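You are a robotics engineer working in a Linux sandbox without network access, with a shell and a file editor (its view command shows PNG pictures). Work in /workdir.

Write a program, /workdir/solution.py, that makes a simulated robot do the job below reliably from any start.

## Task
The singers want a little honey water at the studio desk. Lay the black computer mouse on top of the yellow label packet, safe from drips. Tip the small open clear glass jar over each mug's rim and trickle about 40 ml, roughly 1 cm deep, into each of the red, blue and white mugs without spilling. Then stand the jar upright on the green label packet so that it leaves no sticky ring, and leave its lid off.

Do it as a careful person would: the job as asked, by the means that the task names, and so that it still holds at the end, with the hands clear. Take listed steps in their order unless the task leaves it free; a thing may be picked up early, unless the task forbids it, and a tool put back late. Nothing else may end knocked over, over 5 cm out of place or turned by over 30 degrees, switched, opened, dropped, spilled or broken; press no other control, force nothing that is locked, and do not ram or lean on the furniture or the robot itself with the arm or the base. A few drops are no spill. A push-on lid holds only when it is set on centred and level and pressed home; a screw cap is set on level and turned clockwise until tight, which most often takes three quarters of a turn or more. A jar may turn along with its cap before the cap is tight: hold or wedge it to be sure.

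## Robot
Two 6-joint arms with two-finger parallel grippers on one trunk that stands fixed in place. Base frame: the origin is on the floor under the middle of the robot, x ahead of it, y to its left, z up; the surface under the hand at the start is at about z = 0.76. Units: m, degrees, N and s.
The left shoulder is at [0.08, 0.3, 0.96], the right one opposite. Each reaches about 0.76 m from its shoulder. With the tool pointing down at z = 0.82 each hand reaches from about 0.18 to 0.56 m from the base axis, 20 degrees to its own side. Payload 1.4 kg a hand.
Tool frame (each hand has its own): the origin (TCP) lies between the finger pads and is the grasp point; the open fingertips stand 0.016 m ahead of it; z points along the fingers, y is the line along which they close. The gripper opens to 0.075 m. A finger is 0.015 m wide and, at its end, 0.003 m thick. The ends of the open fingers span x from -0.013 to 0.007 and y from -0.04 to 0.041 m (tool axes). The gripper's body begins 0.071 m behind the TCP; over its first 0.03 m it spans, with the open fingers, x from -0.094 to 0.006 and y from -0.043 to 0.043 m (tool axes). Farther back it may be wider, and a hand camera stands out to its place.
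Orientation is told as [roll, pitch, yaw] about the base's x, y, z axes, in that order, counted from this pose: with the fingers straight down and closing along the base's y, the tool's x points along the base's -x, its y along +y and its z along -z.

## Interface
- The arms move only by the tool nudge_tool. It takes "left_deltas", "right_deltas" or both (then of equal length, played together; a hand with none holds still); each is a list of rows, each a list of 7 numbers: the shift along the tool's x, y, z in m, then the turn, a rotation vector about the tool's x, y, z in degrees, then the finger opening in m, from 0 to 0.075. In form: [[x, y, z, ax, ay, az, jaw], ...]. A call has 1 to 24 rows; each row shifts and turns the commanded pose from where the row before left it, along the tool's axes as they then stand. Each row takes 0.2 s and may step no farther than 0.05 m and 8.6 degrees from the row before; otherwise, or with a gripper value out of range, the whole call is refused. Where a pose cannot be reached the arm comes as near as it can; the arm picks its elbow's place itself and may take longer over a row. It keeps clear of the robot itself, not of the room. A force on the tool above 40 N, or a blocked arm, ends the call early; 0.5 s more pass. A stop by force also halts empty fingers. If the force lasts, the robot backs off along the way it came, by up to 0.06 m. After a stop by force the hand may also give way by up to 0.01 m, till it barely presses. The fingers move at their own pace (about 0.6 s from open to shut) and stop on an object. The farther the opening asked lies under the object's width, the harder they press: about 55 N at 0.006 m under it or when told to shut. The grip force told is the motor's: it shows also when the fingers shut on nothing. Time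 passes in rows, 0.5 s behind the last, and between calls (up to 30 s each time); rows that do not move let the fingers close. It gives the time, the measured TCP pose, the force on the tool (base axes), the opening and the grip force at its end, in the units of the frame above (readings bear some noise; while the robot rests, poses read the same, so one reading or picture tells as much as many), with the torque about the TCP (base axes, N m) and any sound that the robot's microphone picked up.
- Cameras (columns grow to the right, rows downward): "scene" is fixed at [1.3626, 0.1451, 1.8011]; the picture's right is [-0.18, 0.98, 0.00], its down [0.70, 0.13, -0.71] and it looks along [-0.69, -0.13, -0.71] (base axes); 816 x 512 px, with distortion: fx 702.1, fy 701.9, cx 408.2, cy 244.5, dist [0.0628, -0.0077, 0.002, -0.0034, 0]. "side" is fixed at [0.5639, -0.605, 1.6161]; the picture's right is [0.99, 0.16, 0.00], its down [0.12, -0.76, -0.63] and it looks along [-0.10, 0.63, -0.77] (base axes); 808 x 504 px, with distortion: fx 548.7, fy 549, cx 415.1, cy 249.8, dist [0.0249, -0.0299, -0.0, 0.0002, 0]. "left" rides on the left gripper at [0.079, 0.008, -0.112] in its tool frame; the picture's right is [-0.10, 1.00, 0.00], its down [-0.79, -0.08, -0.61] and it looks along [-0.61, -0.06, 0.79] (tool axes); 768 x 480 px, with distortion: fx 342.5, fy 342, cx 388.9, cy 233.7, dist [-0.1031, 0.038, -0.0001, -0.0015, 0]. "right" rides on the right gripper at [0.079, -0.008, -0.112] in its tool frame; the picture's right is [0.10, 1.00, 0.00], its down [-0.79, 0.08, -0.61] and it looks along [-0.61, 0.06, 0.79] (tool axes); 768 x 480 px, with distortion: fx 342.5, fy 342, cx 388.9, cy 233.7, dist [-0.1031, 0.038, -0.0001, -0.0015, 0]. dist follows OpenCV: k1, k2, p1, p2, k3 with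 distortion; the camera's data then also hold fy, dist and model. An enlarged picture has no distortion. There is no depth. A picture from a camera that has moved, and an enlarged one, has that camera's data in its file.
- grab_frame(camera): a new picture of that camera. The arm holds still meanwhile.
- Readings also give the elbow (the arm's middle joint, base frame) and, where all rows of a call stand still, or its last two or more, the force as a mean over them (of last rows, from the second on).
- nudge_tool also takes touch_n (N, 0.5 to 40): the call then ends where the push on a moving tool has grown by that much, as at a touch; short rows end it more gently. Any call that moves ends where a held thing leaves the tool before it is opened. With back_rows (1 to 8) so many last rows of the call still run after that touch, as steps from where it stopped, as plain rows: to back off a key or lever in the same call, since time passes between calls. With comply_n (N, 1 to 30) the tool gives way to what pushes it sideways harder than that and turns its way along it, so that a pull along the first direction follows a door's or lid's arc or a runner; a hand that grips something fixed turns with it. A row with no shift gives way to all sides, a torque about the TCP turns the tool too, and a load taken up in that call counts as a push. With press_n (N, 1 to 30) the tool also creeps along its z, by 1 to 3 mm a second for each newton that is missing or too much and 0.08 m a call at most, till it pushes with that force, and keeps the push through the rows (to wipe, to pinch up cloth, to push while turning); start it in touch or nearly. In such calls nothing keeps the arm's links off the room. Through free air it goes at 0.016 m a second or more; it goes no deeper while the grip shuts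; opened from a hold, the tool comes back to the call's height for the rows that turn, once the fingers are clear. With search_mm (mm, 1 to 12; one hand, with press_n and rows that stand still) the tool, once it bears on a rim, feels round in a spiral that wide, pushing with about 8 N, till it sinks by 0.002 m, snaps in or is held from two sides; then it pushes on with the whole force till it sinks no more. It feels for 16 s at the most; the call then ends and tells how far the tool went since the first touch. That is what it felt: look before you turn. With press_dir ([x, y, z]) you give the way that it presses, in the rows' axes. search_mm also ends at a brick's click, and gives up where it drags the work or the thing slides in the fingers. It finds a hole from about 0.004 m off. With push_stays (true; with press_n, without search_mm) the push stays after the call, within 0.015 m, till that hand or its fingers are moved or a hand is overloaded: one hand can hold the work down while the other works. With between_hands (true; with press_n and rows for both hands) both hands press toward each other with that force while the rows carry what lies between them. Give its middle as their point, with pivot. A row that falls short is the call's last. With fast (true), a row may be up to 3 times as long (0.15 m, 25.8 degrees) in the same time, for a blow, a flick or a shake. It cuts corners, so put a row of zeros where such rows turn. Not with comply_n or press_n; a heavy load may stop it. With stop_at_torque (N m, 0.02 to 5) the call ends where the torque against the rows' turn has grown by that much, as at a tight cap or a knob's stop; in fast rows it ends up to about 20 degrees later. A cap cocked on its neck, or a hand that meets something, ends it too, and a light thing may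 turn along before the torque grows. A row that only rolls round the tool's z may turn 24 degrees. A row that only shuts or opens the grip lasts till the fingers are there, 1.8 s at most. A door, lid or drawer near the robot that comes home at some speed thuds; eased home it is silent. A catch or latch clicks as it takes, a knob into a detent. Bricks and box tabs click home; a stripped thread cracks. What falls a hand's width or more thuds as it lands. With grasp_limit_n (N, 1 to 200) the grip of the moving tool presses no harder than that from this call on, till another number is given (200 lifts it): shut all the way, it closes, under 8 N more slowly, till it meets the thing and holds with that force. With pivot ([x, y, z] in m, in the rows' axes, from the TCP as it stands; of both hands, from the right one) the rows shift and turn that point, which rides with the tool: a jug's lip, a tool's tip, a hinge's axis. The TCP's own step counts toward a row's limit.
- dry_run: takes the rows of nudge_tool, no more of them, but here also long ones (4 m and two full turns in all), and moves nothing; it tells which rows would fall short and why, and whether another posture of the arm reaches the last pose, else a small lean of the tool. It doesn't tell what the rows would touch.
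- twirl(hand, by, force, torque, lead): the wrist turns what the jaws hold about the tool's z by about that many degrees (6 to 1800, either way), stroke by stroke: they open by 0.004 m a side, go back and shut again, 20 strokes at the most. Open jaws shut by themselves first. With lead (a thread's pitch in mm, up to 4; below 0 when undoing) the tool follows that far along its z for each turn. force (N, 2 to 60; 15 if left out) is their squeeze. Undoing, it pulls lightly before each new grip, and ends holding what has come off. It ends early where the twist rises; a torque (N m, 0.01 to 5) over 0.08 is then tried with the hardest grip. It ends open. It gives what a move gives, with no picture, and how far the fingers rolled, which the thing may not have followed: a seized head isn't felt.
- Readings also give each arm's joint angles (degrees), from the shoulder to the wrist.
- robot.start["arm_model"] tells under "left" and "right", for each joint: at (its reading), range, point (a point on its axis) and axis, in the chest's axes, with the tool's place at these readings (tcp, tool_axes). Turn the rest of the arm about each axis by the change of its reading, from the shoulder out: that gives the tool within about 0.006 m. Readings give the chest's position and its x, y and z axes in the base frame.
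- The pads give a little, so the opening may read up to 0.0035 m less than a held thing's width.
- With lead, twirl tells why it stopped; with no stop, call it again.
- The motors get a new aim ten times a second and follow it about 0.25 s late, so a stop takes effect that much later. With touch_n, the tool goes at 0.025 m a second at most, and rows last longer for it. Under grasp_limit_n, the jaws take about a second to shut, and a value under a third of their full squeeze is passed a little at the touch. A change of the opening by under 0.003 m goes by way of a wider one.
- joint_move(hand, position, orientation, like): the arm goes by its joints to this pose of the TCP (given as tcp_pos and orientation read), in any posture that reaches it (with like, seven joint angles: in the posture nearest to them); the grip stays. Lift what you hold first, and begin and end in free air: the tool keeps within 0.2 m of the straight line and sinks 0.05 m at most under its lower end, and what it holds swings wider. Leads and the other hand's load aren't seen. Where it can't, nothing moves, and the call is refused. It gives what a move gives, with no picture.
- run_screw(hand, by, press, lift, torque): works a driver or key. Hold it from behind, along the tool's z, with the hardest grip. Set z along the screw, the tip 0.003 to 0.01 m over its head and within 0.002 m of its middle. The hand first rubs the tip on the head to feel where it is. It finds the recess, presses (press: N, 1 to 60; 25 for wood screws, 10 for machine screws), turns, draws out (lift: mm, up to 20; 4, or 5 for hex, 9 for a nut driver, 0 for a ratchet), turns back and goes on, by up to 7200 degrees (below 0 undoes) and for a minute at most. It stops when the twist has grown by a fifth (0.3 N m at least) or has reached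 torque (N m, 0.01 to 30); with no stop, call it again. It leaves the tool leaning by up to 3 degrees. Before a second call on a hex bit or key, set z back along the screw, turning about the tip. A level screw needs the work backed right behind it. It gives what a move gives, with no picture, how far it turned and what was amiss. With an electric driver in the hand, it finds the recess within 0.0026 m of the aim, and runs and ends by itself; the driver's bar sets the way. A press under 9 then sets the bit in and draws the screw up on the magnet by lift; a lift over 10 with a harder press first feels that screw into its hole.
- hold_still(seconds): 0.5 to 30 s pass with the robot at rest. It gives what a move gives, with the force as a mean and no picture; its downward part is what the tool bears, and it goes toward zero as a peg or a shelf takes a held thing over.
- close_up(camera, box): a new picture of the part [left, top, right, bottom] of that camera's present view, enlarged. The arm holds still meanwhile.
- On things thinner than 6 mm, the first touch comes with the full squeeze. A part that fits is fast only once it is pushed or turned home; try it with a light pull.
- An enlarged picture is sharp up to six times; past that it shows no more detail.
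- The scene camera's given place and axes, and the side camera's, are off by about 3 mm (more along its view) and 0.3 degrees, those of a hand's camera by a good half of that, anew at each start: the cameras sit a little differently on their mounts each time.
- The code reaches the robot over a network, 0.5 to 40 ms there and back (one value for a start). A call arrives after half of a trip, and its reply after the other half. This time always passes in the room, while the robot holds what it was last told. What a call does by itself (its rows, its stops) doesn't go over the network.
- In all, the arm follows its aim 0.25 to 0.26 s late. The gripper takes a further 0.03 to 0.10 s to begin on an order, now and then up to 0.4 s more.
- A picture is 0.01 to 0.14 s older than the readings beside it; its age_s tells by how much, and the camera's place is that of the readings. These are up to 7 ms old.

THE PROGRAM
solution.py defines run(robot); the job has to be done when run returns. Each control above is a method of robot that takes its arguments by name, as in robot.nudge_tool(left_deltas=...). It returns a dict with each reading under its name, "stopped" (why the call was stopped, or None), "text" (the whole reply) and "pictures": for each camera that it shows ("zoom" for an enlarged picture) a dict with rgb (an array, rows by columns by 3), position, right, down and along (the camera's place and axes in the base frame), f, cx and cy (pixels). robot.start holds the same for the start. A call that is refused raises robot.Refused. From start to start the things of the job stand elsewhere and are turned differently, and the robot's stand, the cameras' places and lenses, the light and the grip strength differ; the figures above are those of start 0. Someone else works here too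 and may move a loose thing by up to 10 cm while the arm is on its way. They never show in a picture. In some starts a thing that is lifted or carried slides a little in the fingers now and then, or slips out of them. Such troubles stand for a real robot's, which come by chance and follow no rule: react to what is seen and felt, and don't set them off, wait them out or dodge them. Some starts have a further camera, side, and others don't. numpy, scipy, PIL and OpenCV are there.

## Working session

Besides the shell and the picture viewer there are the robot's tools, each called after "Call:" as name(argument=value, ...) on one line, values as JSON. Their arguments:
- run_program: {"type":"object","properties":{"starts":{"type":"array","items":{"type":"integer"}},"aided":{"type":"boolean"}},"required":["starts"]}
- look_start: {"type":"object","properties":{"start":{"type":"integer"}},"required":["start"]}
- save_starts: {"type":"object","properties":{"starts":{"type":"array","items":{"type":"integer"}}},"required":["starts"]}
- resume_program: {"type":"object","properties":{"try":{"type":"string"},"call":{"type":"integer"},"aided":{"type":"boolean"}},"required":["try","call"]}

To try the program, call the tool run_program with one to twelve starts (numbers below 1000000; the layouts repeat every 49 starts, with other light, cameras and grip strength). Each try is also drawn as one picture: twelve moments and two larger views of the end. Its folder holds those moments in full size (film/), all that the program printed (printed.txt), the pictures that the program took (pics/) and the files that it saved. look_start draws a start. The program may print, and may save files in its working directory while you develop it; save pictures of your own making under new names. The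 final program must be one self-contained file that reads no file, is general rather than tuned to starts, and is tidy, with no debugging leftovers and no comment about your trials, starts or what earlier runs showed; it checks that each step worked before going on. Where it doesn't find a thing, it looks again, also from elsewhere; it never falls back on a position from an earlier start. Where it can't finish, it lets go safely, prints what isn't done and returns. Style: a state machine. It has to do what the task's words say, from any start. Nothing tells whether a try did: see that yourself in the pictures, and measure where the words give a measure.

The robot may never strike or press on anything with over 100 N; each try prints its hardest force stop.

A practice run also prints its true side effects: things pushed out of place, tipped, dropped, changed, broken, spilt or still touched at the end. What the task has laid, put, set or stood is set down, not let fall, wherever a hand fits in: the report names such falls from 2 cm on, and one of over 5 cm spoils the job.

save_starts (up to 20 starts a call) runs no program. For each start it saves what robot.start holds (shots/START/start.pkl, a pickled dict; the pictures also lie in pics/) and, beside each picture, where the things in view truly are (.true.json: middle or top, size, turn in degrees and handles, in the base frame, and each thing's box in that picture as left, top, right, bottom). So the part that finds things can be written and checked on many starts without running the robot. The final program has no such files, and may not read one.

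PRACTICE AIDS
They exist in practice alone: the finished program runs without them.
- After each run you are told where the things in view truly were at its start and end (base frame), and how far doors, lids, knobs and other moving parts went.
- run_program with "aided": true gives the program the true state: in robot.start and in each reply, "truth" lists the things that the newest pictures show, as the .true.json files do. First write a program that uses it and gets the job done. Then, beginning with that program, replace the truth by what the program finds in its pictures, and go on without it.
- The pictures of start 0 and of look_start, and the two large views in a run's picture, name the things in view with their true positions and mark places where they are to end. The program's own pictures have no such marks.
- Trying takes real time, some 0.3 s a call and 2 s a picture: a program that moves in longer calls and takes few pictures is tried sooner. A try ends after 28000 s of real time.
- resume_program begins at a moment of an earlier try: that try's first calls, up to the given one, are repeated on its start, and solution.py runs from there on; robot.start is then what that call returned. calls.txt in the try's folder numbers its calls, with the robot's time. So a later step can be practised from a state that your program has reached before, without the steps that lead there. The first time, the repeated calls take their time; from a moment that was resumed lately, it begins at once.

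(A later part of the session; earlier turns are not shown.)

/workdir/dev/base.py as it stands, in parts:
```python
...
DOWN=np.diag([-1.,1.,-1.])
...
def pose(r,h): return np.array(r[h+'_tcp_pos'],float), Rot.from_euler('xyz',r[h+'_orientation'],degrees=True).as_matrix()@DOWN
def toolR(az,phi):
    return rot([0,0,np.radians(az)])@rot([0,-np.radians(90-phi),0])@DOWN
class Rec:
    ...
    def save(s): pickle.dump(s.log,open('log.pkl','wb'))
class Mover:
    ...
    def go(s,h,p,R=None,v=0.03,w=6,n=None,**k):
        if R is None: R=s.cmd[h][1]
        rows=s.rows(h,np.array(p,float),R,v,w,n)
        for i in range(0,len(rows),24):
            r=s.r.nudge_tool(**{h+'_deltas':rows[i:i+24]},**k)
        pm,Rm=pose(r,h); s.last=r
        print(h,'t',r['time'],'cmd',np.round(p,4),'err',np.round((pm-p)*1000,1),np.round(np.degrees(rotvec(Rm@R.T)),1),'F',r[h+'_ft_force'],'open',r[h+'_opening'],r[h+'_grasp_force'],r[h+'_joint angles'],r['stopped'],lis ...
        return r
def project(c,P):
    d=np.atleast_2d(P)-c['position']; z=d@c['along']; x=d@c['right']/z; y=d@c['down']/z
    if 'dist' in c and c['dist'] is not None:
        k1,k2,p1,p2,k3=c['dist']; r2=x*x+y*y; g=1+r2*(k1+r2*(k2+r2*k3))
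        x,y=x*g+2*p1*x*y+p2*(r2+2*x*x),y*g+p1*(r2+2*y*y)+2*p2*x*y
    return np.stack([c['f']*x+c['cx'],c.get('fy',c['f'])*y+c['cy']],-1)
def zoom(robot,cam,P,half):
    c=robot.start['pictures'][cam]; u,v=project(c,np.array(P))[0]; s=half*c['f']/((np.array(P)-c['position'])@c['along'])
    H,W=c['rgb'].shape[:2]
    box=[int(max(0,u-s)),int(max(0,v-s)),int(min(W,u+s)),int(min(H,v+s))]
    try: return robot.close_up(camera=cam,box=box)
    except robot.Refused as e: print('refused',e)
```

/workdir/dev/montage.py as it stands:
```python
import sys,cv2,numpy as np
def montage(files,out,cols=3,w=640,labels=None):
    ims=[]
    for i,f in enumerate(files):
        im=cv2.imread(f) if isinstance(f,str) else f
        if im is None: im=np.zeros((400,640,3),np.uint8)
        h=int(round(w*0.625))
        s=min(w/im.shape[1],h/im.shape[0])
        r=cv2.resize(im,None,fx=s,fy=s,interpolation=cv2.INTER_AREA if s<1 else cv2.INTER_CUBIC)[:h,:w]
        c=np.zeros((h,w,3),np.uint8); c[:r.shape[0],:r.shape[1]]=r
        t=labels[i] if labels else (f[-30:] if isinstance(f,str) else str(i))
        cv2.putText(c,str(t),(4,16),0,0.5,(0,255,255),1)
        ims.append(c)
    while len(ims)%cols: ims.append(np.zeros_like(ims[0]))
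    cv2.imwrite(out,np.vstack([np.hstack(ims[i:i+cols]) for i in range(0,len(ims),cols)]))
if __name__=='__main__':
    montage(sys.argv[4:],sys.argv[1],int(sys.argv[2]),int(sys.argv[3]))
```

```bash
cd /workdir; ls -R runs/003_start5; cut -c1-420 runs/003_start5/printed.txt; cat runs/003_start5/calls.txt | cut -c1-200
```

```text
runs/003_start5:
calls.txt
film
film.png
log.pkl
pics
printed.txt
solution.py

runs/003_start5/film:
00_0s.png
01_0s.png
02_7s.png
03_7s.png
04_7s.png
05_7s.png
06_8s.png
07_8s.png
08_8s.png
09_8s.png
10_9s.png
11_9s.png

runs/003_start5/pics:
000_left.json
000_left.png
000_right.json
000_right.png
000_scene.json
000_scene.png
000_side.json
000_side.png
005_zoom.json
005_zoom.png
006_zoom.json
006_zoom.png
007_zoom.json
007_zoom.png
008_zoom.json
008_zoom.png
009_zoom.json
009_zoom.png
010_zoom.json
010_zoom.png
011_zoom.json
011_zoom.png
012_zoom.json
012_zoom.png
015_left.json
015_left.png
017_left.json
017_left.png
018_zoom.json
018_zoom.png
019_scene.json
019_scene.png
020_zoom.json
020_zoom.png
021_side.json
021_side.png
[{'name': 'computer mouse', 'centre': [0.61, 0.216, 0.777], 'size': [0.066, 0.097, 0.035], 'yaw': -96.0, 'tilt': 0, 'foot_top_z': [0.76, 0.795]}, {'name': 'label packet', 'centre': [0.392, 0.146, 0.77], 'size': [0.11, 0.07, 0.02], 'yaw': 74.0, 'tilt': 0, 'foot_top_z': [0.76, 0.78]}, {'name': 'honey jar', 'centre': [0.507, 0.078, 0.808], 'size': [0.07, 0.07, 0.096], 'yaw': -178.0, 'tilt': 0, 'foot_top_z': [0.76, 0.856
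left t 1.4 cmd [0.3933 0.2998 1.008 ] err [-1.8 -0.7 -3.9] [ 0.2  0.7 -0.2] F [4.5, 0.2, 2.0] open 0.075 0.0 [0.2, 24.6, 0.0, 69.1, 87.0, 90.2, 0.1] None []
right t 2.9 cmd [ 0.3978 -0.2991  1.0043] err [-1.8 -0.2 -3.3] [-0.3  0.3  0.4] F [1.7, 0.5, -1.2] open 0.075 0.1 [0.3, 25.2, 0.0, 68.8, 86.2, 90.3, -0.1] None []
time: 2.9
left_tcp_pos: [0.3915, 0.2991, 1.0041]
left_orientation: [0.1, 0.7, -0.1]
left_ft_force: [0.7, -0.4, -1.0]
left_torque: [0.01, 0.0, -0.01]
left_opening: 0.075
left_grasp_force: 0.1
left_joint angles: [0.2, 24.6, 0.0, 69.1, 87.0, 90.1, 0.1]
left_elbow: [0.1901, 0.2989, 1.2001]
right_tcp_pos: [0.396, -0.2993, 1.001]
right_orientation: [-0.3, 0.3, 0.4]
right_ft_force: [1.7, 0.5, -1.2]
right_torque: [-0.02, 0.02, 0.05]
right_opening: 0.075
right_grasp_force: 0.1
right_joint angles: [0.3, 25.2, 0.0, 68.8, 86.2, 90.3, -0.1]
right_elbow: [0.193, -0.2988, 1.1989]
right joints allow a turn about the tool's z of: [120.0, -120.0]
chest position: [0.0001, 0.0001, 0.96]
chest axes: [[1.0, 0.0, 0.0], [0.0, 1.0, 0.0], [0.0, 0.0, 1.0]] dict_keys(['stopped', 'text', 'time', 'left_tcp_pos', 'left_orientation', 'left_ft_force', 'left_torque', 'left_opening', 'left_grasp_force', 'left_joint angles', 'left_elbow', 'right_tcp_pos', 'right_orientation', 'right_ft_force', 'right_torque', 'right_opening', 'right_grasp_force', 'right_joint angles', 'right_elbow', "right joints allow a turn about
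right t 3.6 cmd [ 0.3978 -0.2991  1.0043] err [-1.7 -0.1 -3.3] [-0.3  0.3  0.4] F [-1.8, 0.5, -1.8] open 0.075 0.0 [0.3, 25.2, 0.0, 68.8, 86.2, 90.3, -0.1] None []
right t 4.3 cmd [ 0.3978 -0.2991  1.0043] err [-1.6 -0.1 -3.2] [-0.3  0.2  0.4] F [-2.2, 1.3, -1.1] open 0.075 0.1 [0.3, 25.2, 0.0, 68.8, 86.2, 90.3, -0.1] None []
6.34 times; it has an f, cx and cy of its own {'position': array([1.0774, 0.6118, 1.7329]), 'right': array([-0.6922,  0.7217,  0.    ]), 'down': array([ 0.4891,  0.4691, -0.7353]), 'along': array([-0.5307, -0.509 , -0.6777]), 'f': 4378.0, 'cx': 372.7, 'cy': -292.8, 'age_s': 0.091} (507, 808, 3)
left t 7.0 cmd [0.4494 0.1066 0.9846] err [ 0.2  1.2 -2.2] [0.2 0.8 0.1] F [1.0, 0.2, 1.0] open 0.075 0.1 [26.2, 9.9, 0.0, 99.2, 31.6, 89.9, 0.0] None []
left t 8.3 cmd [0.4609 0.1009 0.8693] err [0.8 0.  7.6] [-0.2 -0.3  0.1] F [0.0, 0.6, 2.7] open 0.075 0.0 [26.4, 18.8, 0.0, 113.7, 7.1, 90.1, 0.2] None []
{'stopped': None, 'text': 'left hand would fall short: row 1 (row 1: the arm is stretched; short by 0.193 m and 0.0 degrees; no clear posture reaches the last pose from here)', 'left hand would fall short': 'row 1 (row 1: the arm is stretched; short by 0.193 m and 0.0 degrees; no clear posture reaches the last pose from here)', 'truth': [{'name': 'computer mouse', 'centre': [0.61, 0.216, 0.777], 'size': [0.066, 0.097
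1 1.4 s nudge_tool
2 2.9 s nudge_tool
3 3.6 s nudge_tool
4 4.3 s nudge_tool
5 4.4 s close_up
6 4.4 s close_up
7 4.5 s close_up
8 4.5 s close_up
9 4.6 s close_up
10 4.7 s close_up
11 4.7 s close_up
12 4.8 s close_up
13 7.0 s nudge_tool
14 7.0 s grab_frame
15 8.3 s nudge_tool
16 8.4 s grab_frame
17 8.4 s close_up
18 8.5 s grab_frame
19 8.6 s close_up
20 8.6 s grab_frame
21 8.7 s dry_run
```

View /workdir/runs/003_start5/film.png

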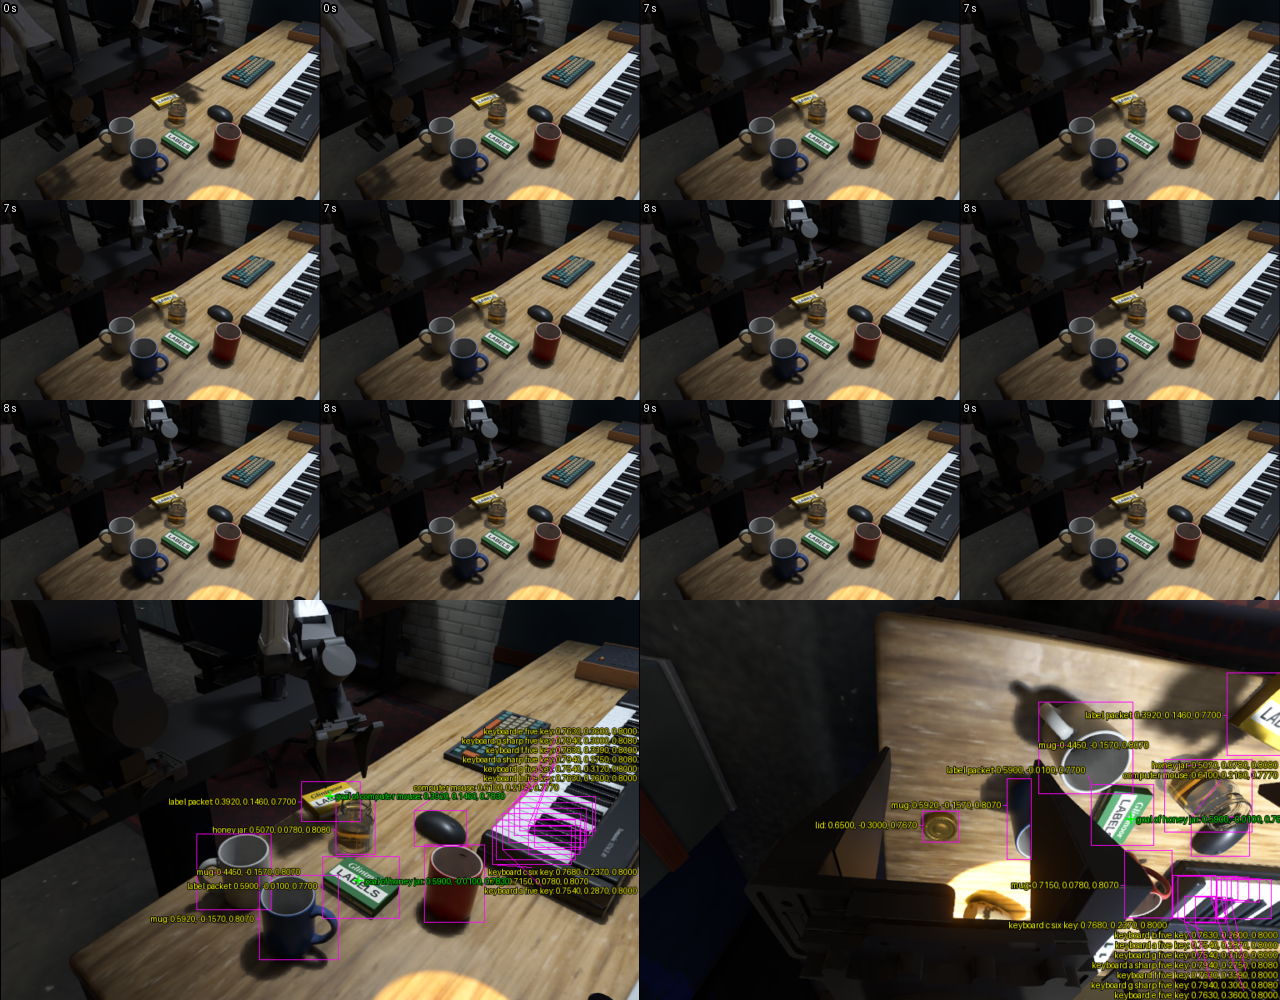

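```bash
cd /workdir; P=runs/003_start5/pics; python3 - <<'E'
import cv2,numpy as np,sys
sys.path.insert(0,'dev')
from montage import montage
P='runs/003_start5/pics/'
g=lambda f:(255*(cv2.imread(P+f)/255.)**.6).astype(np.uint8)
a=[cv2.resize(g(f),(500,500)) for f in ['005_zoom.png','006_zoom.png','007_zoom.png','018_zoom.png','009_zoom.png','010_zoom.png','012_zoom.png','020_zoom.png']]
cv2.imwrite('out/m1.png',np.vstack([np.hstack(a[:4]),np.hstack(a[4:])]))
cv2.imwrite('out/m2.png',np.hstack([g('015_left.png'),g('017_left.png')]))
import pickle
for n,k,r in pickle.load(open('runs/003_start5/log.pkl','rb')): print(n,round(r.get('wall',0),2),end='; ')
E
```

```text
start 0; nudge_tool 2.77; nudge_tool 2.57; nudge_tool 1.26; nudge_tool 1.28; close_up 1.91; close_up 1.2; close_up 1.26; close_up 1.29; close_up 1.69; close_up 1.16; close_up 1.09; close_up 1.28; nudge_tool 3.94; grab_frame 2.66; nudge_tool 2.81; grab_frame 1.58; close_up 1.37; grab_frame 1.55; close_up 1.29; grab_frame 1.43; dry_run 0.32; 
```

View /workdir/out/m1.png

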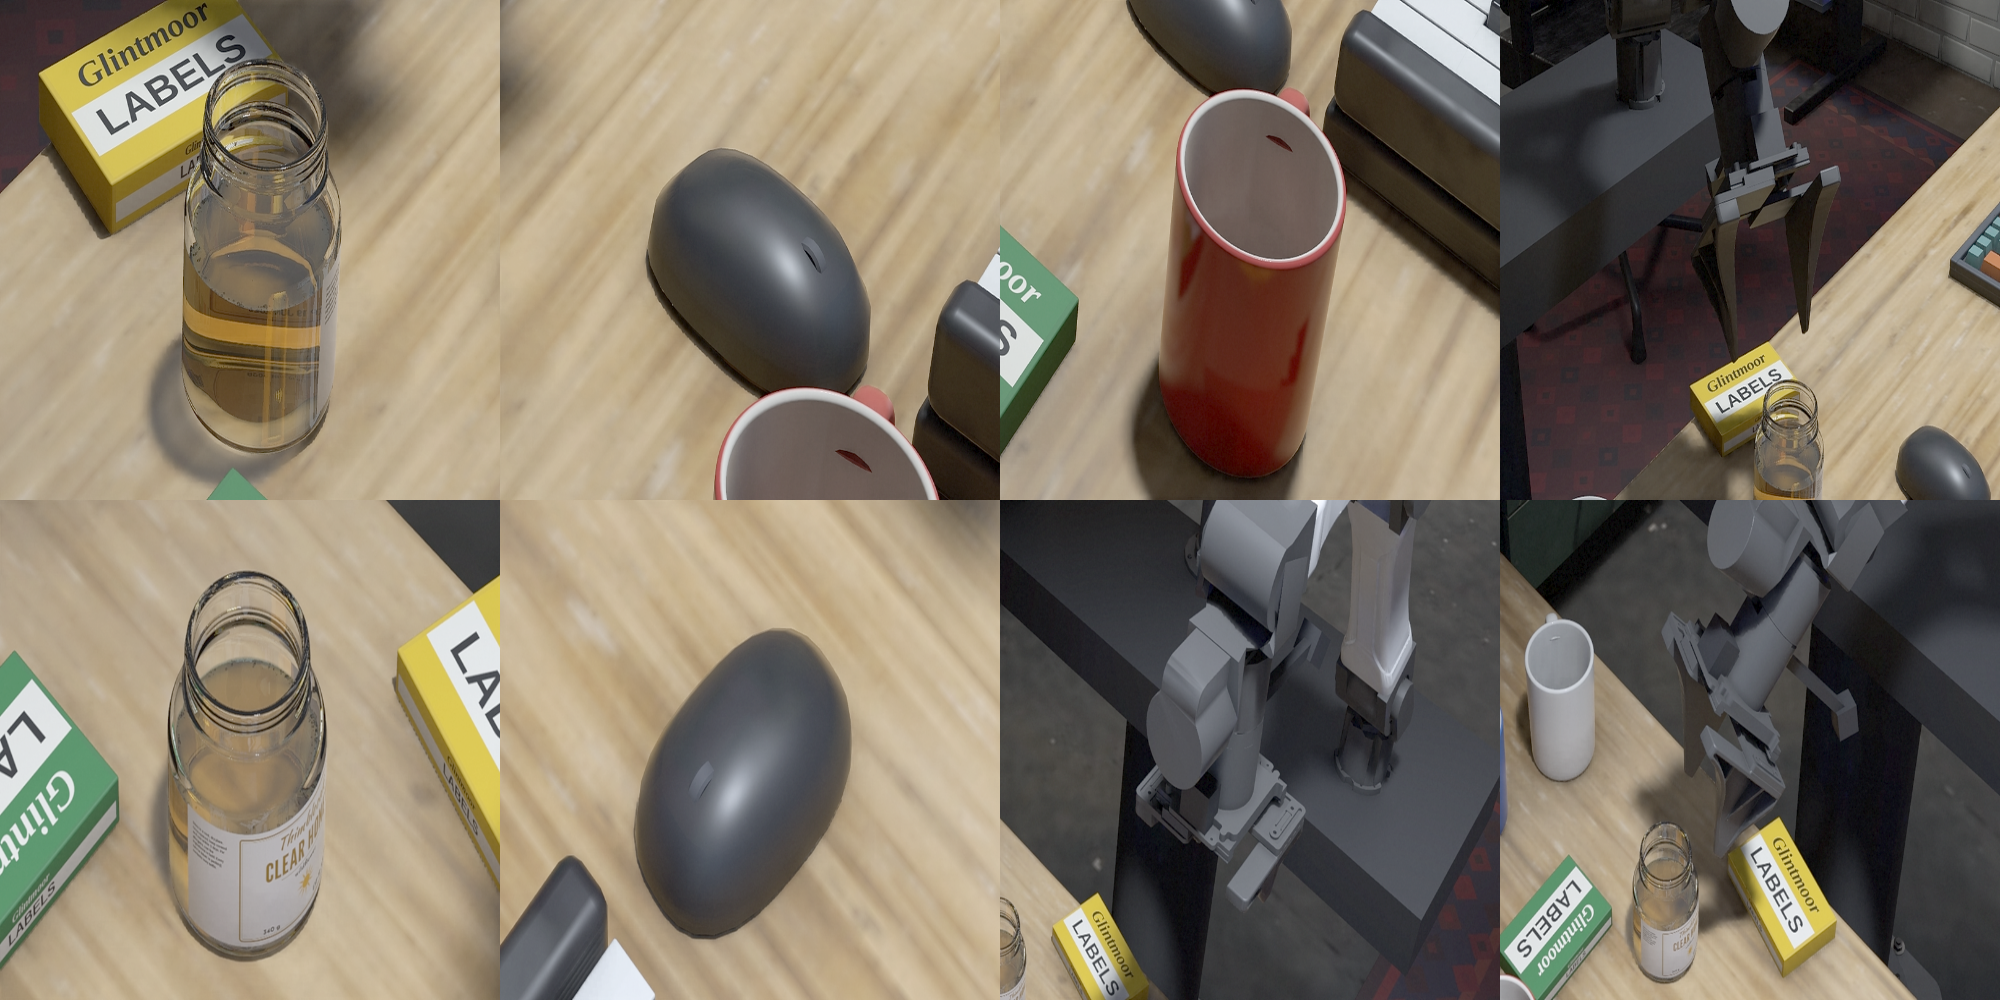

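View /workdir/out/m2.png

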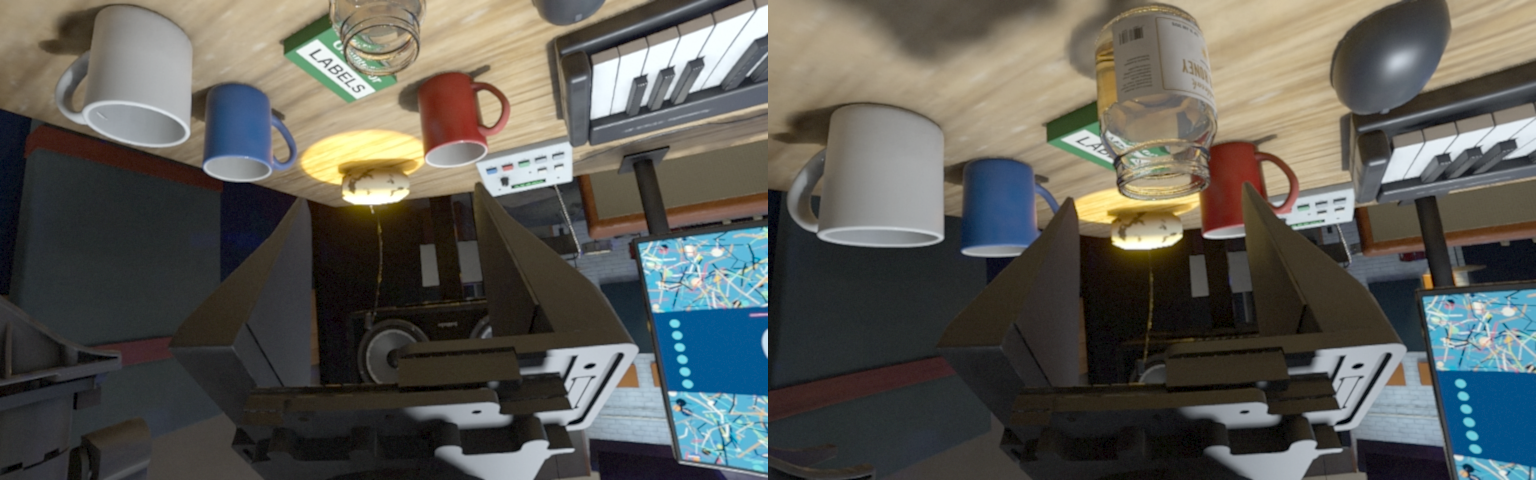

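```bash
cd /workdir; cat > dev/e2.py <<'E'
def run(robot):
    robot=Rec(robot)
    try: main(robot)
    finally: robot.save()
def hz(robot,h,P,half):
    c=robot.grab_frame(camera=h)['pictures'][h]
    u,v=project(c,np.array(P))[0]; s=half*c['f']/((np.array(P)-c['position'])@c['along'])
    H,W=c['rgb'].shape[:2]
    box=[int(max(0,u-s)),int(max(0,v-s)),int(min(W,u+s)),int(min(H,v+s))]
    try: return robot.close_up(camera=h,box=box)
    except robot.Refused as e: print('refused',e)
def main(robot):
    T=robot.start['truth']
    m=Mover(robot)
    for h in('left','right'):
        r=m.go(h,m.cmd[h][0]+[0,0,.12],DOWN)
    get=lambda n:[t for t in T if t['name']==n]
    jar=np.array(get('honey jar')[0]['centre']); mouse=np.array(get('computer mouse')[0]['centre'])
    for cam in('scene','side'):
        robot.grab_frame(camera=cam)
        r=zoom(robot,cam,jar,.07); zoom(robot,cam,mouse,.07); zoom(robot,cam,[.55,-.05,.8],.22)
        for t in get('mug'): zoom(robot,cam,t['centre'],.08)
    for h in('left','right'): robot.grab_frame(camera=h)
    h='left'
    az=np.degrees(np.arctan2(jar[1]-.3,jar[0]-.06))
    for phi in (80,65,50):
        R=toolR(az,phi)
        m.go(h,jar-R[:,2]*.1+[0,0,.03],R); robot.grab_frame(camera=h)
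    R=toolR(az+15,40)
    m.go(h,jar-R[:,2]*.07,R); hz(robot,h,jar,.07)
    for cam in('scene','side'):
        zoom(robot,cam,m.cmd[h][0]-R[:,2]*.06,.13)
    hz(robot,'right',m.cmd[h][0]-R[:,2]*.06,.15)
    m.go(h,jar-R[:,2]*.07-[0,0,.04],R); hz(robot,h,jar,.07)
    for cam in('scene','side'):
        zoom(robot,cam,m.cmd[h][0]-R[:,2]*.06,.13)
    print('\n'*20+' '*3000)
E
cat dev/base.py dev/e2.py > solution.py
```

```text
(no output)
```

Call:
run_program(starts=[1,18,14], aided=true)

```text
start 1: the program ran to its end; ended at 12 s after 36 calls; force stops 0; side effects: none; picture: runs/004_start1/film.png
truly, at the start (base frame, m): computer mouse middle [0.592, 0.083, 0.777], turned 2.0 degrees; label packet middle [0.456, 0.094, 0.77], turned -158.0 degrees; honey jar middle [0.395, -0.093, 0.808], turned -176.0 degrees; mug middle [0.681, 0.067, 0.807], turned 92.0 degrees; mug middle [0.636, -0.228, 0.807], turned -179.0 degrees; mug middle [0.537, -0.332, 0.807], turned -12.0 degrees; label packet middle [0.594, -0.07, 0.77], turned -3.0 degrees; enter key middle [0.526, 0.444, 0.779], slid to -0.0 (shut 0.0, open 0.002); lid middle [0.65, -0.35, 0.767], turned -90.0 degrees; space key middle [0.493, 0.591, 0.779], slid to -0.0 (shut 0.0, open 0.002); computer keyboard middle [0.535, 0.58, 0.772], turned -90.0 degrees; keyboard g five key middle [0.754, 0.262, 0.8], turned to -0.0 degrees (shut 0.0, open 2.0); keyboard d five key middle [0.754, 0.337, 0.8], turned to -0.0 degrees (shut 0.0, open 2.0); keyboard a five key middle [0.754, 0.237, 0.8], turned to -0.0 degrees (shut 0.0, open 2.0); keyboard f five key middle [0.763, 0.289, 0.8], turned to -0.0 degrees (shut 0.0, open 2.0); keyboard e five key middle [0.763, 0.31, 0.8],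 turned to -0.0 degrees (shut 0.0, open 2.0)
truly, at the end (base frame, m): computer mouse middle [0.592, 0.083, 0.777], turned 2.0 degrees; label packet middle [0.456, 0.094, 0.77], turned -158.0 degrees; honey jar middle [0.395, -0.093, 0.808], turned -176.0 degrees; mug middle [0.681, 0.067, 0.807], turned 92.0 degrees; mug middle [0.636, -0.228, 0.807], turned -179.0 degrees; mug middle [0.537, -0.332, 0.807], turned -12.0 degrees; label packet middle [0.594, -0.07, 0.77], turned -3.0 degrees; desk writing board middle [0.608, -0.153, 0.679], slid to 0.0 (shut 0.0, open 0.32); lid middle [0.65, -0.35, 0.767], turned -90.0 degrees
truly, parts that move: enter key slides from 0 (shut) to 2 (open) mm: -0 at the start, -0 to -0 on the way, -0 at the end; space key slides from 0 (shut) to 2 (open) mm: -0 at the start, -0 to -0 on the way, -0 at the end; keyboard g five key turns from 0 (shut) to 2 (open) degrees: -0 at the start, -0 to -0 on the way, -0 at the end; keyboard d five key turns from 0 (shut) to 2 (open) degrees: -0 at the start, -0 to -0 on the way, -0 at the end; keyboard a five key turns from 0 (shut) to 2 (open) degrees: -0 at the start, -0 to -0 on the way, -0 at the end; keyboard f five key turns from 0 (shut) to 2 (open) degrees: -0 at the start, -0 to -0 on the way, -0 at the end; keyboard e five key turns from 0 (shut) to 2 (open) degrees: -0 at the start, -0 to -0 on the way, -0 at the end; keyboard c six key turns from 0 (shut) to 2 (open) degrees: -0 at the start, -0 to -0 on the way, -0 at the end

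start 18: the program ran to its end; ended at 13 s after 36 calls; force stops 0; side effects: none; picture: runs/004_start18/film.png
truly, at the start (base frame, m): computer mouse middle [0.588, 0.247, 0.777], turned 41.0 degrees; label packet middle [0.381, 0.075, 0.77], turned 95.0 degrees; honey jar middle [0.414, -0.099, 0.808], turned -37.0 degrees; mug middle [0.727, 0.011, 0.807], turned -8.0 degrees; mug middle [0.679, -0.213, 0.807], turned 41.0 degrees; mug middle [0.456, -0.277, 0.807], turned -132.0 degrees; label packet middle [0.586, 0.002, 0.77], turned 98.0 degrees; enter key middle [0.526, 0.444, 0.779], slid to -0.0 (shut 0.0, open 0.002); lid middle [0.65, -0.35, 0.767], turned -90.0 degrees; space key middle [0.493, 0.591, 0.779], slid to -0.0 (shut 0.0, open 0.002); computer keyboard middle [0.535, 0.58, 0.772], turned -90.0 degrees; keyboard g five key middle [0.754, 0.262, 0.8], turned to -0.0 degrees (shut 0.0, open 2.0); keyboard d five key middle [0.754, 0.337, 0.8], turned to -0.0 degrees (shut 0.0, open 2.0); keyboard a five key middle [0.754, 0.237, 0.8], turned to -0.0 degrees (shut 0.0, open 2.0); keyboard f five key middle [0.763, 0.289, 0.8], turned to -0.0 degrees (shut 0.0, open 2.0); keyboard e five key middle [0.763, 0.31, 0.8], turned to -0.0 degrees (shut 0.0, open 2.0)
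truly, at the end (base frame, m): computer mouse middle [0.588, 0.247, 0.777], turned 41.0 degrees; label packet middle [0.381, 0.075, 0.77], turned 95.0 degrees; honey jar middle [0.414, -0.099, 0.808], turned -37.0 degrees; mug middle [0.727, 0.011, 0.807], turned -8.0 degrees; mug middle [0.679, -0.213, 0.807], turned 41.0 degrees; mug middle [0.456, -0.277, 0.807], turned -132.0 degrees; label packet middle [0.586, 0.002, 0.77], turned 98.0 degrees; desk writing board middle [0.608, -0.153, 0.679], slid to 0.0 (shut 0.0, open 0.32); lid middle [0.65, -0.35, 0.767], turned -90.0 degrees; keyboard c six key middle [0.768, 0.187, 0.8], turned to -0.0 degrees (shut 0.0, open 2.0)
truly, parts that move: enter key slides from 0 (shut) to 2 (open) mm: -0 at the start, -0 to -0 on the way, -0 at the end; space key slides from 0 (shut) to 2 (open) mm: -0 at the start, -0 to -0 on the way, -0 at the end; keyboard g five key turns from 0 (shut) to 2 (open) degrees: -0 at the start, -0 to -0 on the way, -0 at the end; keyboard d five key turns from 0 (shut) to 2 (open) degrees: -0 at the start, -0 to -0 on the way, -0 at the end; keyboard a five key turns from 0 (shut) to 2 (open) degrees: -0 at the start, -0 to -0 on the way, -0 at the end; keyboard f five key turns from 0 (shut) to 2 (open) degrees: -0 at the start, -0 to -0 on the way, -0 at the end; keyboard e five key turns from 0 (shut) to 2 (open) degrees: -0 at the start, -0 to -0 on the way, -0 at the end; keyboard c six key turns from 0 (shut) to 2 (open) degrees: -0 at the start, -0 to -0 on the way, -0 at the end

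start 14: the program ran to its end; ended at 11 s after 36 calls; force stops 0; side effects: none; picture: runs/004_start14/film.png
truly, at the start (base frame, m): computer mouse middle [0.506, 0.194, 0.777], turned -9.0 degrees; label packet middle [0.536, 0.074, 0.77], turned 169.0 degrees; honey jar middle [0.47, -0.033, 0.808], turned 44.0 degrees; mug middle [0.715, 0.057, 0.807], turned -33.0 degrees; mug middle [0.672, -0.244, 0.807], turned 5.0 degrees; mug middle [0.493, -0.303, 0.807], turned -121.0 degrees; label packet middle [0.59, -0.06, 0.77], turned 0.0 degrees; enter key middle [0.526, 0.444, 0.779], slid to -0.0 (shut 0.0, open 0.002); lid middle [0.65, -0.35, 0.767], turned -90.0 degrees; space key middle [0.493, 0.591, 0.779], slid to -0.0 (shut 0.0, open 0.002); computer keyboard middle [0.535, 0.58, 0.772], turned -90.0 degrees; keyboard g five key middle [0.754, 0.262, 0.8], turned to -0.0 degrees (shut 0.0, open 2.0); keyboard d five key middle [0.754, 0.337, 0.8], turned to -0.0 degrees (shut 0.0, open 2.0); keyboard a five key middle [0.754, 0.237, 0.8], turned to -0.0 degrees (shut 0.0, open 2.0); keyboard f five key middle [0.763, 0.289, 0.8], turned to -0.0 degrees (shut 0.0, open 2.0); keyboard e five key middle [0.763, 0.31, 0.8], turned to -0.0 degrees (shut 0.0, open 2.0)
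truly, at the end (base frame, m): computer mouse middle [0.506, 0.194, 0.777], turned -9.0 degrees; label packet middle [0.536, 0.074, 0.77], turned 169.0 degrees; honey jar middle [0.47, -0.033, 0.808], turned 44.0 degrees; mug middle [0.715, 0.057, 0.807], turned -33.0 degrees; mug middle [0.672, -0.244, 0.807], turned 5.0 degrees; mug middle [0.493, -0.303, 0.807], turned -121.0 degrees; label packet middle [0.59, -0.06, 0.77], turned 0.0 degrees; desk writing board middle [0.608, -0.153, 0.679], slid to 0.0 (shut 0.0, open 0.32); lid middle [0.65, -0.35, 0.767], turned -90.0 degrees; keyboard c six key middle [0.768, 0.187, 0.8], turned to -0.0 degrees (shut 0.0, open 2.0); keyboard b five key middle [0.763, 0.21, 0.8], turned to -0.0 degrees (shut 0.0, open 2.0); keyboard a five key middle [0.754, 0.237, 0.8], turned to -0.0 degrees (shut 0.0, open 2.0); keyboard g five key middle [0.754, 0.262, 0.8], turned to -0.0 degrees (shut 0.0, open 2.0); enter key middle [0.526, 0.444, 0.779], slid to -0.0 (shut 0.0, open 0.002); keyboard a sharp five key middle [0.794, 0.225, 0.808], turned to -0.0 degrees (shut 0.0, open 2.0); keyboard f five key middle [0.763, 0.289, 0.8], turned to -0.0 degrees (shut 0.0, open 2.0)
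truly, parts that move: enter key slides from 0 (shut) to 2 (open) mm: -0 at the start, -0 to -0 on the way, -0 at the end; space key slides from 0 (shut) to 2 (open) mm: -0 at the start, -0 to -0 on the way, -0 at the end; keyboard g five key turns from 0 (shut) to 2 (open) degrees: -0 at the start, -0 to -0 on the way, -0 at the end; keyboard d five key turns from 0 (shut) to 2 (open) degrees: -0 at the start, -0 to -0 on the way, -0 at the end; keyboard a five key turns from 0 (shut) to 2 (open) degrees: -0 at the start, -0 to -0 on the way, -0 at the end; keyboard f five key turns from 0 (shut) to 2 (open) degrees: -0 at the start, -0 to -0 on the way, -0 at the end; keyboard e five key turns from 0 (shut) to 2 (open) degrees: -0 at the start, -0 to -0 on the way, -0 at the end; keyboard c six key turns from 0 (shut) to 2 (open) degrees: -0 at the start, -0 to -0 on the way, -0 at the end
```

```bash
cd /workdir; cat > dev/util.py <<'E'
import pickle,cv2,numpy as np,glob,json
def load(run):
    L=pickle.load(open(glob.glob(f'/workdir/runs/{run}/log.pkl')[0],'rb'))
    return L
def dec(p):
    p=dict(p); p['rgb']=cv2.imdecode(p['jpg'],1)[...,::-1].copy(); return p
def pic(L,i): return dec(list(L[i][2]['pictures'].values())[0])
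def gam(rgb,g=.6): return np.ascontiguousarray((255*(rgb[...,::-1]/255.)**g).astype(np.uint8))
def poly(im,uv,col=(0,255,0),closed=True):
    uv=np.asarray(uv); 
    if np.all(np.isfinite(uv)) and np.abs(uv).max()<1e5: cv2.polylines(im,[np.round(uv*16).astype(np.int32)],closed,col,1,cv2.LINE_AA,4)
def dots(im,uv,col=(0,255,0),r=1):
    for u in uv:
        if np.all(np.isfinite(u)) and np.abs(u).max()<1e4: cv2.circle(im,(int(round(u[0]*16)),int(round(u[1]*16))),int(r*16),col,-1,cv2.LINE_AA,4)
def truth(s):
    T={}
    for f in sorted(glob.glob(f'/workdir/shots/{s}/pics/*.true.json'),key=lambda f:'scene' not in f):
        for t in json.load(open(f))['things']:
            if 'size' in t: T.setdefault((t['name'],tuple(t['centre'])),t)
    return named(list(T.values()))
def named(T):
    g=lambda n:[t for t in T if t['name']==n]
    o={'mouse':g('computer mouse')[0],'jar':g('honey jar')[0]}
    o.update(zip(['yellow','green'],g('label packet'))); o.update(zip(['red','blue','white'],g('mug')))
    if g('lid'): o['lid']=g('lid')[0]
    for k,t in o.items():
        c=np.array(t['centre'][:2]); a=np.radians(t['yaw'])
        if k in('red','blue','white'): c=c-0.019*np.array([np.cos(a),np.sin(a)])
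        t['xy']=c
    return o
E
python3 - <<'E'
import sys; sys.path.insert(0,'dev')
from util import *; from montage import montage
L=load('004_start1')
print([(i,n[:5],k.get('camera')) for i,(n,k,r) in enumerate(L)])
ims=[]
for s in (1,18,14):
    L=load(f'004_start{s}')
    ims+=[gam(pic(L,i)['rgb']) for i in (27,34,31)]
montage(ims,'out/m1.png',3,660)
E
grep left runs/004_start1/printed.txt
```

```text
[(0, 'start', None), (1, 'nudge', None), (2, 'nudge', None), (3, 'grab_', 'scene'), (4, 'close', 'scene'), (5, 'close', 'scene'), (6, 'close', 'scene'), (7, 'close', 'scene'), (8, 'close', 'scene'), (9, 'close', 'scene'), (10, 'grab_', 'side'), (11, 'close', 'side'), (12, 'close', 'side'), (13, 'close', 'side'), (14, 'close', 'side'), (15, 'close', 'side'), (16, 'close', 'side'), (17, 'grab_', 'left'), (18, 'grab_', 'right'), (19, 'nudge', None), (20, 'grab_', 'left'), (21, 'nudge', None), (22, 'grab_', 'left'), (23, 'nudge', None), (24, 'grab_', 'left'), (25, 'nudge', None), (26, 'grab_', 'left'), (27, 'close', 'left'), (28, 'close', 'scene'), (29, 'close', 'side'), (30, 'grab_', 'right'), (31, 'close', 'right'), (32, 'nudge', None), (33, 'grab_', 'left'), (34, 'close', 'left'), (35, 'close', 'scene'), (36, 'close', 'side')]
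left t 1.4 cmd [0.3983 0.2971 1.0058] err [13.2  0.6  0.7] [-0.3 -4.  -0.2] F [-0.3, -0.4, -2.2] open 0.0751 0.0 [0.2, 25.0, 0.0, 67.3, 83.7, 89.7, 0.1] None []
left t 6.7 cmd [ 0.3837 -0.0798  0.9365] err [27.   1.3 17.1] [-7.7 -6.   3.7] F [-9.7, 10.5, -7.0] open 0.0751 0.0 [46.9, 56.9, 0.0, 25.8, 77.6, 89.6, 1.3] None []
left t 7.9 cmd [ 0.3676 -0.0608  0.9286] err [-0.8 28.8 -4.9] [1.7 2.  3.8] F [7.0, -8.2, 1.9] open 0.0751 0.0 [47.3, 29.6, 0.0, 80.2, 47.8, 90.4, 1.6] None []
left t 9.1 cmd [ 0.3533 -0.0441  0.9146] err [-0.5 23.4  4.3] [0.6 0.7 3.6] F [6.6, -5.4, 0.4] open 0.0751 0.1 [47.9, 12.9, 0.0, 110.4, 17.6, 91.2, 1.6] None []
left t 10.5 cmd [ 0.3508 -0.0626  0.853 ] err [ 0.2 25.4  8.9] [-0.3  0.3  3.2] F [0.0, 0.3, 2.5] open 0.0751 0.2 [54.0, 17.9, 0.0, 124.8, -10.4, 106.9, 15.3] None []
left t 11.7 cmd [ 0.3508 -0.0626  0.813 ] err [-1.1 24.   9. ] [-0.4  0.2  3.1] F [0.7, -1.2, 1.9] open 0.0751 0.0 [54.3, 24.5, 0.0, 127.4, -19.6, 107.0, 15.5] None []
```

View /workdir/out/m1.png

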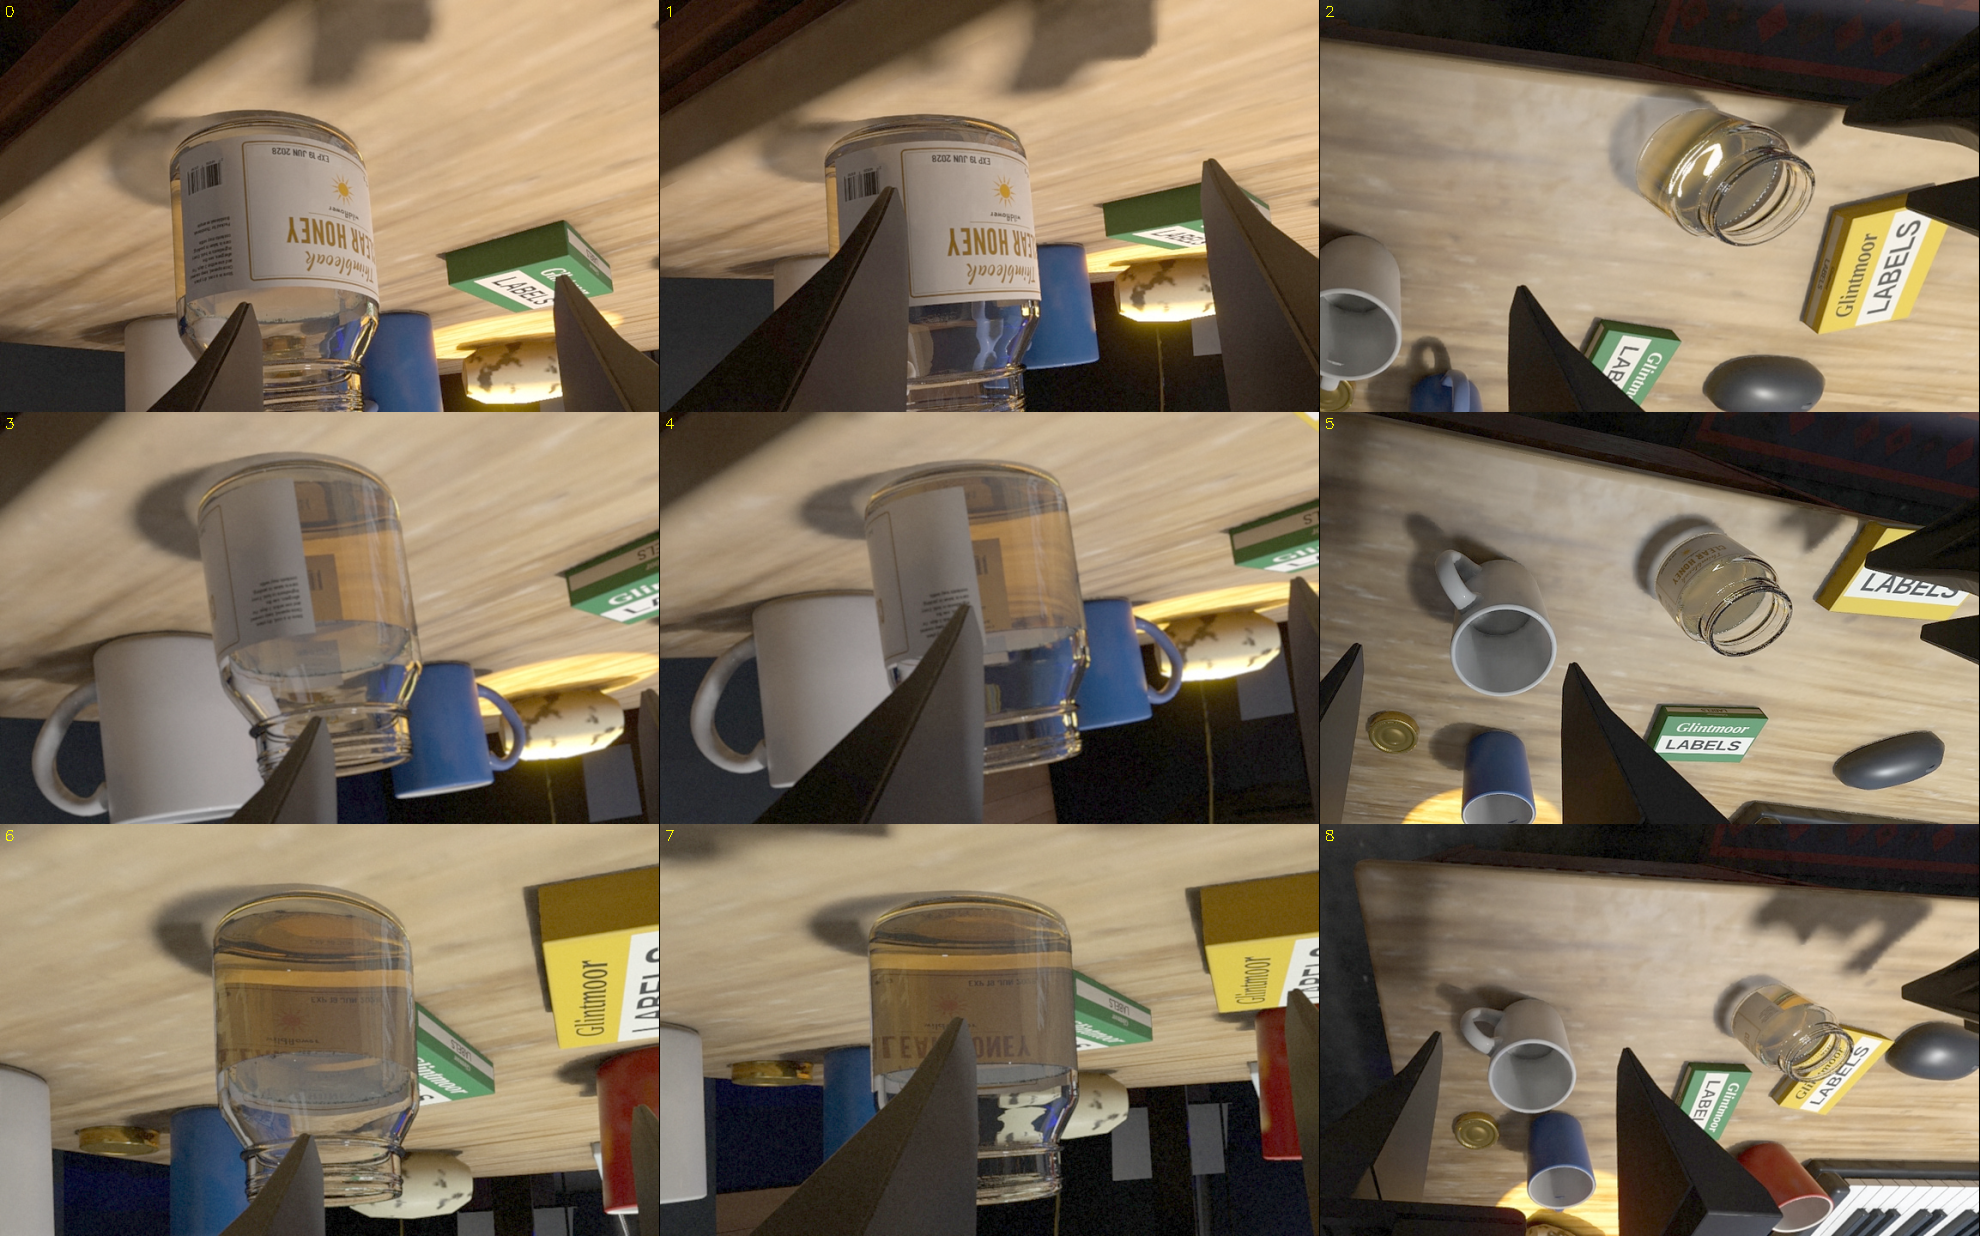

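```bash
cd /workdir; cat > dev/v1.py <<'E'
import sys; sys.path.insert(0,'dev')
from util import *; from montage import montage; from base import *
import itertools
def box(im,c,p,R,lo,hi,col):
    V=np.array(list(itertools.product(*zip(lo,hi))))
    uv=project(c,p+V@R.T)
    for i in range(8):
        for b in (1,2,4):
            if not i&b: poly(im,uv[[i,i|b]],col)
ims=[]
for run,i in (('004_start1',35),('004_start1',36),('004_start18',35),('004_start18',36),('004_start14',35),('004_start14',36)):
    L=load(run); c=pic(L,i); p,R=pose(L[32][2],'left'); im=gam(c['rgb'],.45)
    box(im,c,p,R,(-.094,-.043,-.101),(.006,.043,-.071),(0,255,0))
    dots(im,project(c,p+np.array([[0,0,0],[.079,.008,-.112],[.007,.0375,.016],[.007,-.0375,.016],[-.0435,0,-.1665]])@R.T),(0,0,255),3)
    ims.append(im[:,130:690])
cv2.imwrite('out/m1.png',np.vstack([np.hstack([cv2.resize(x,(640,580)) for x in ims[k:k+3]]) for k in(0,3)]))
E
python3 dev/v1.py
```

```text
(no output)
```

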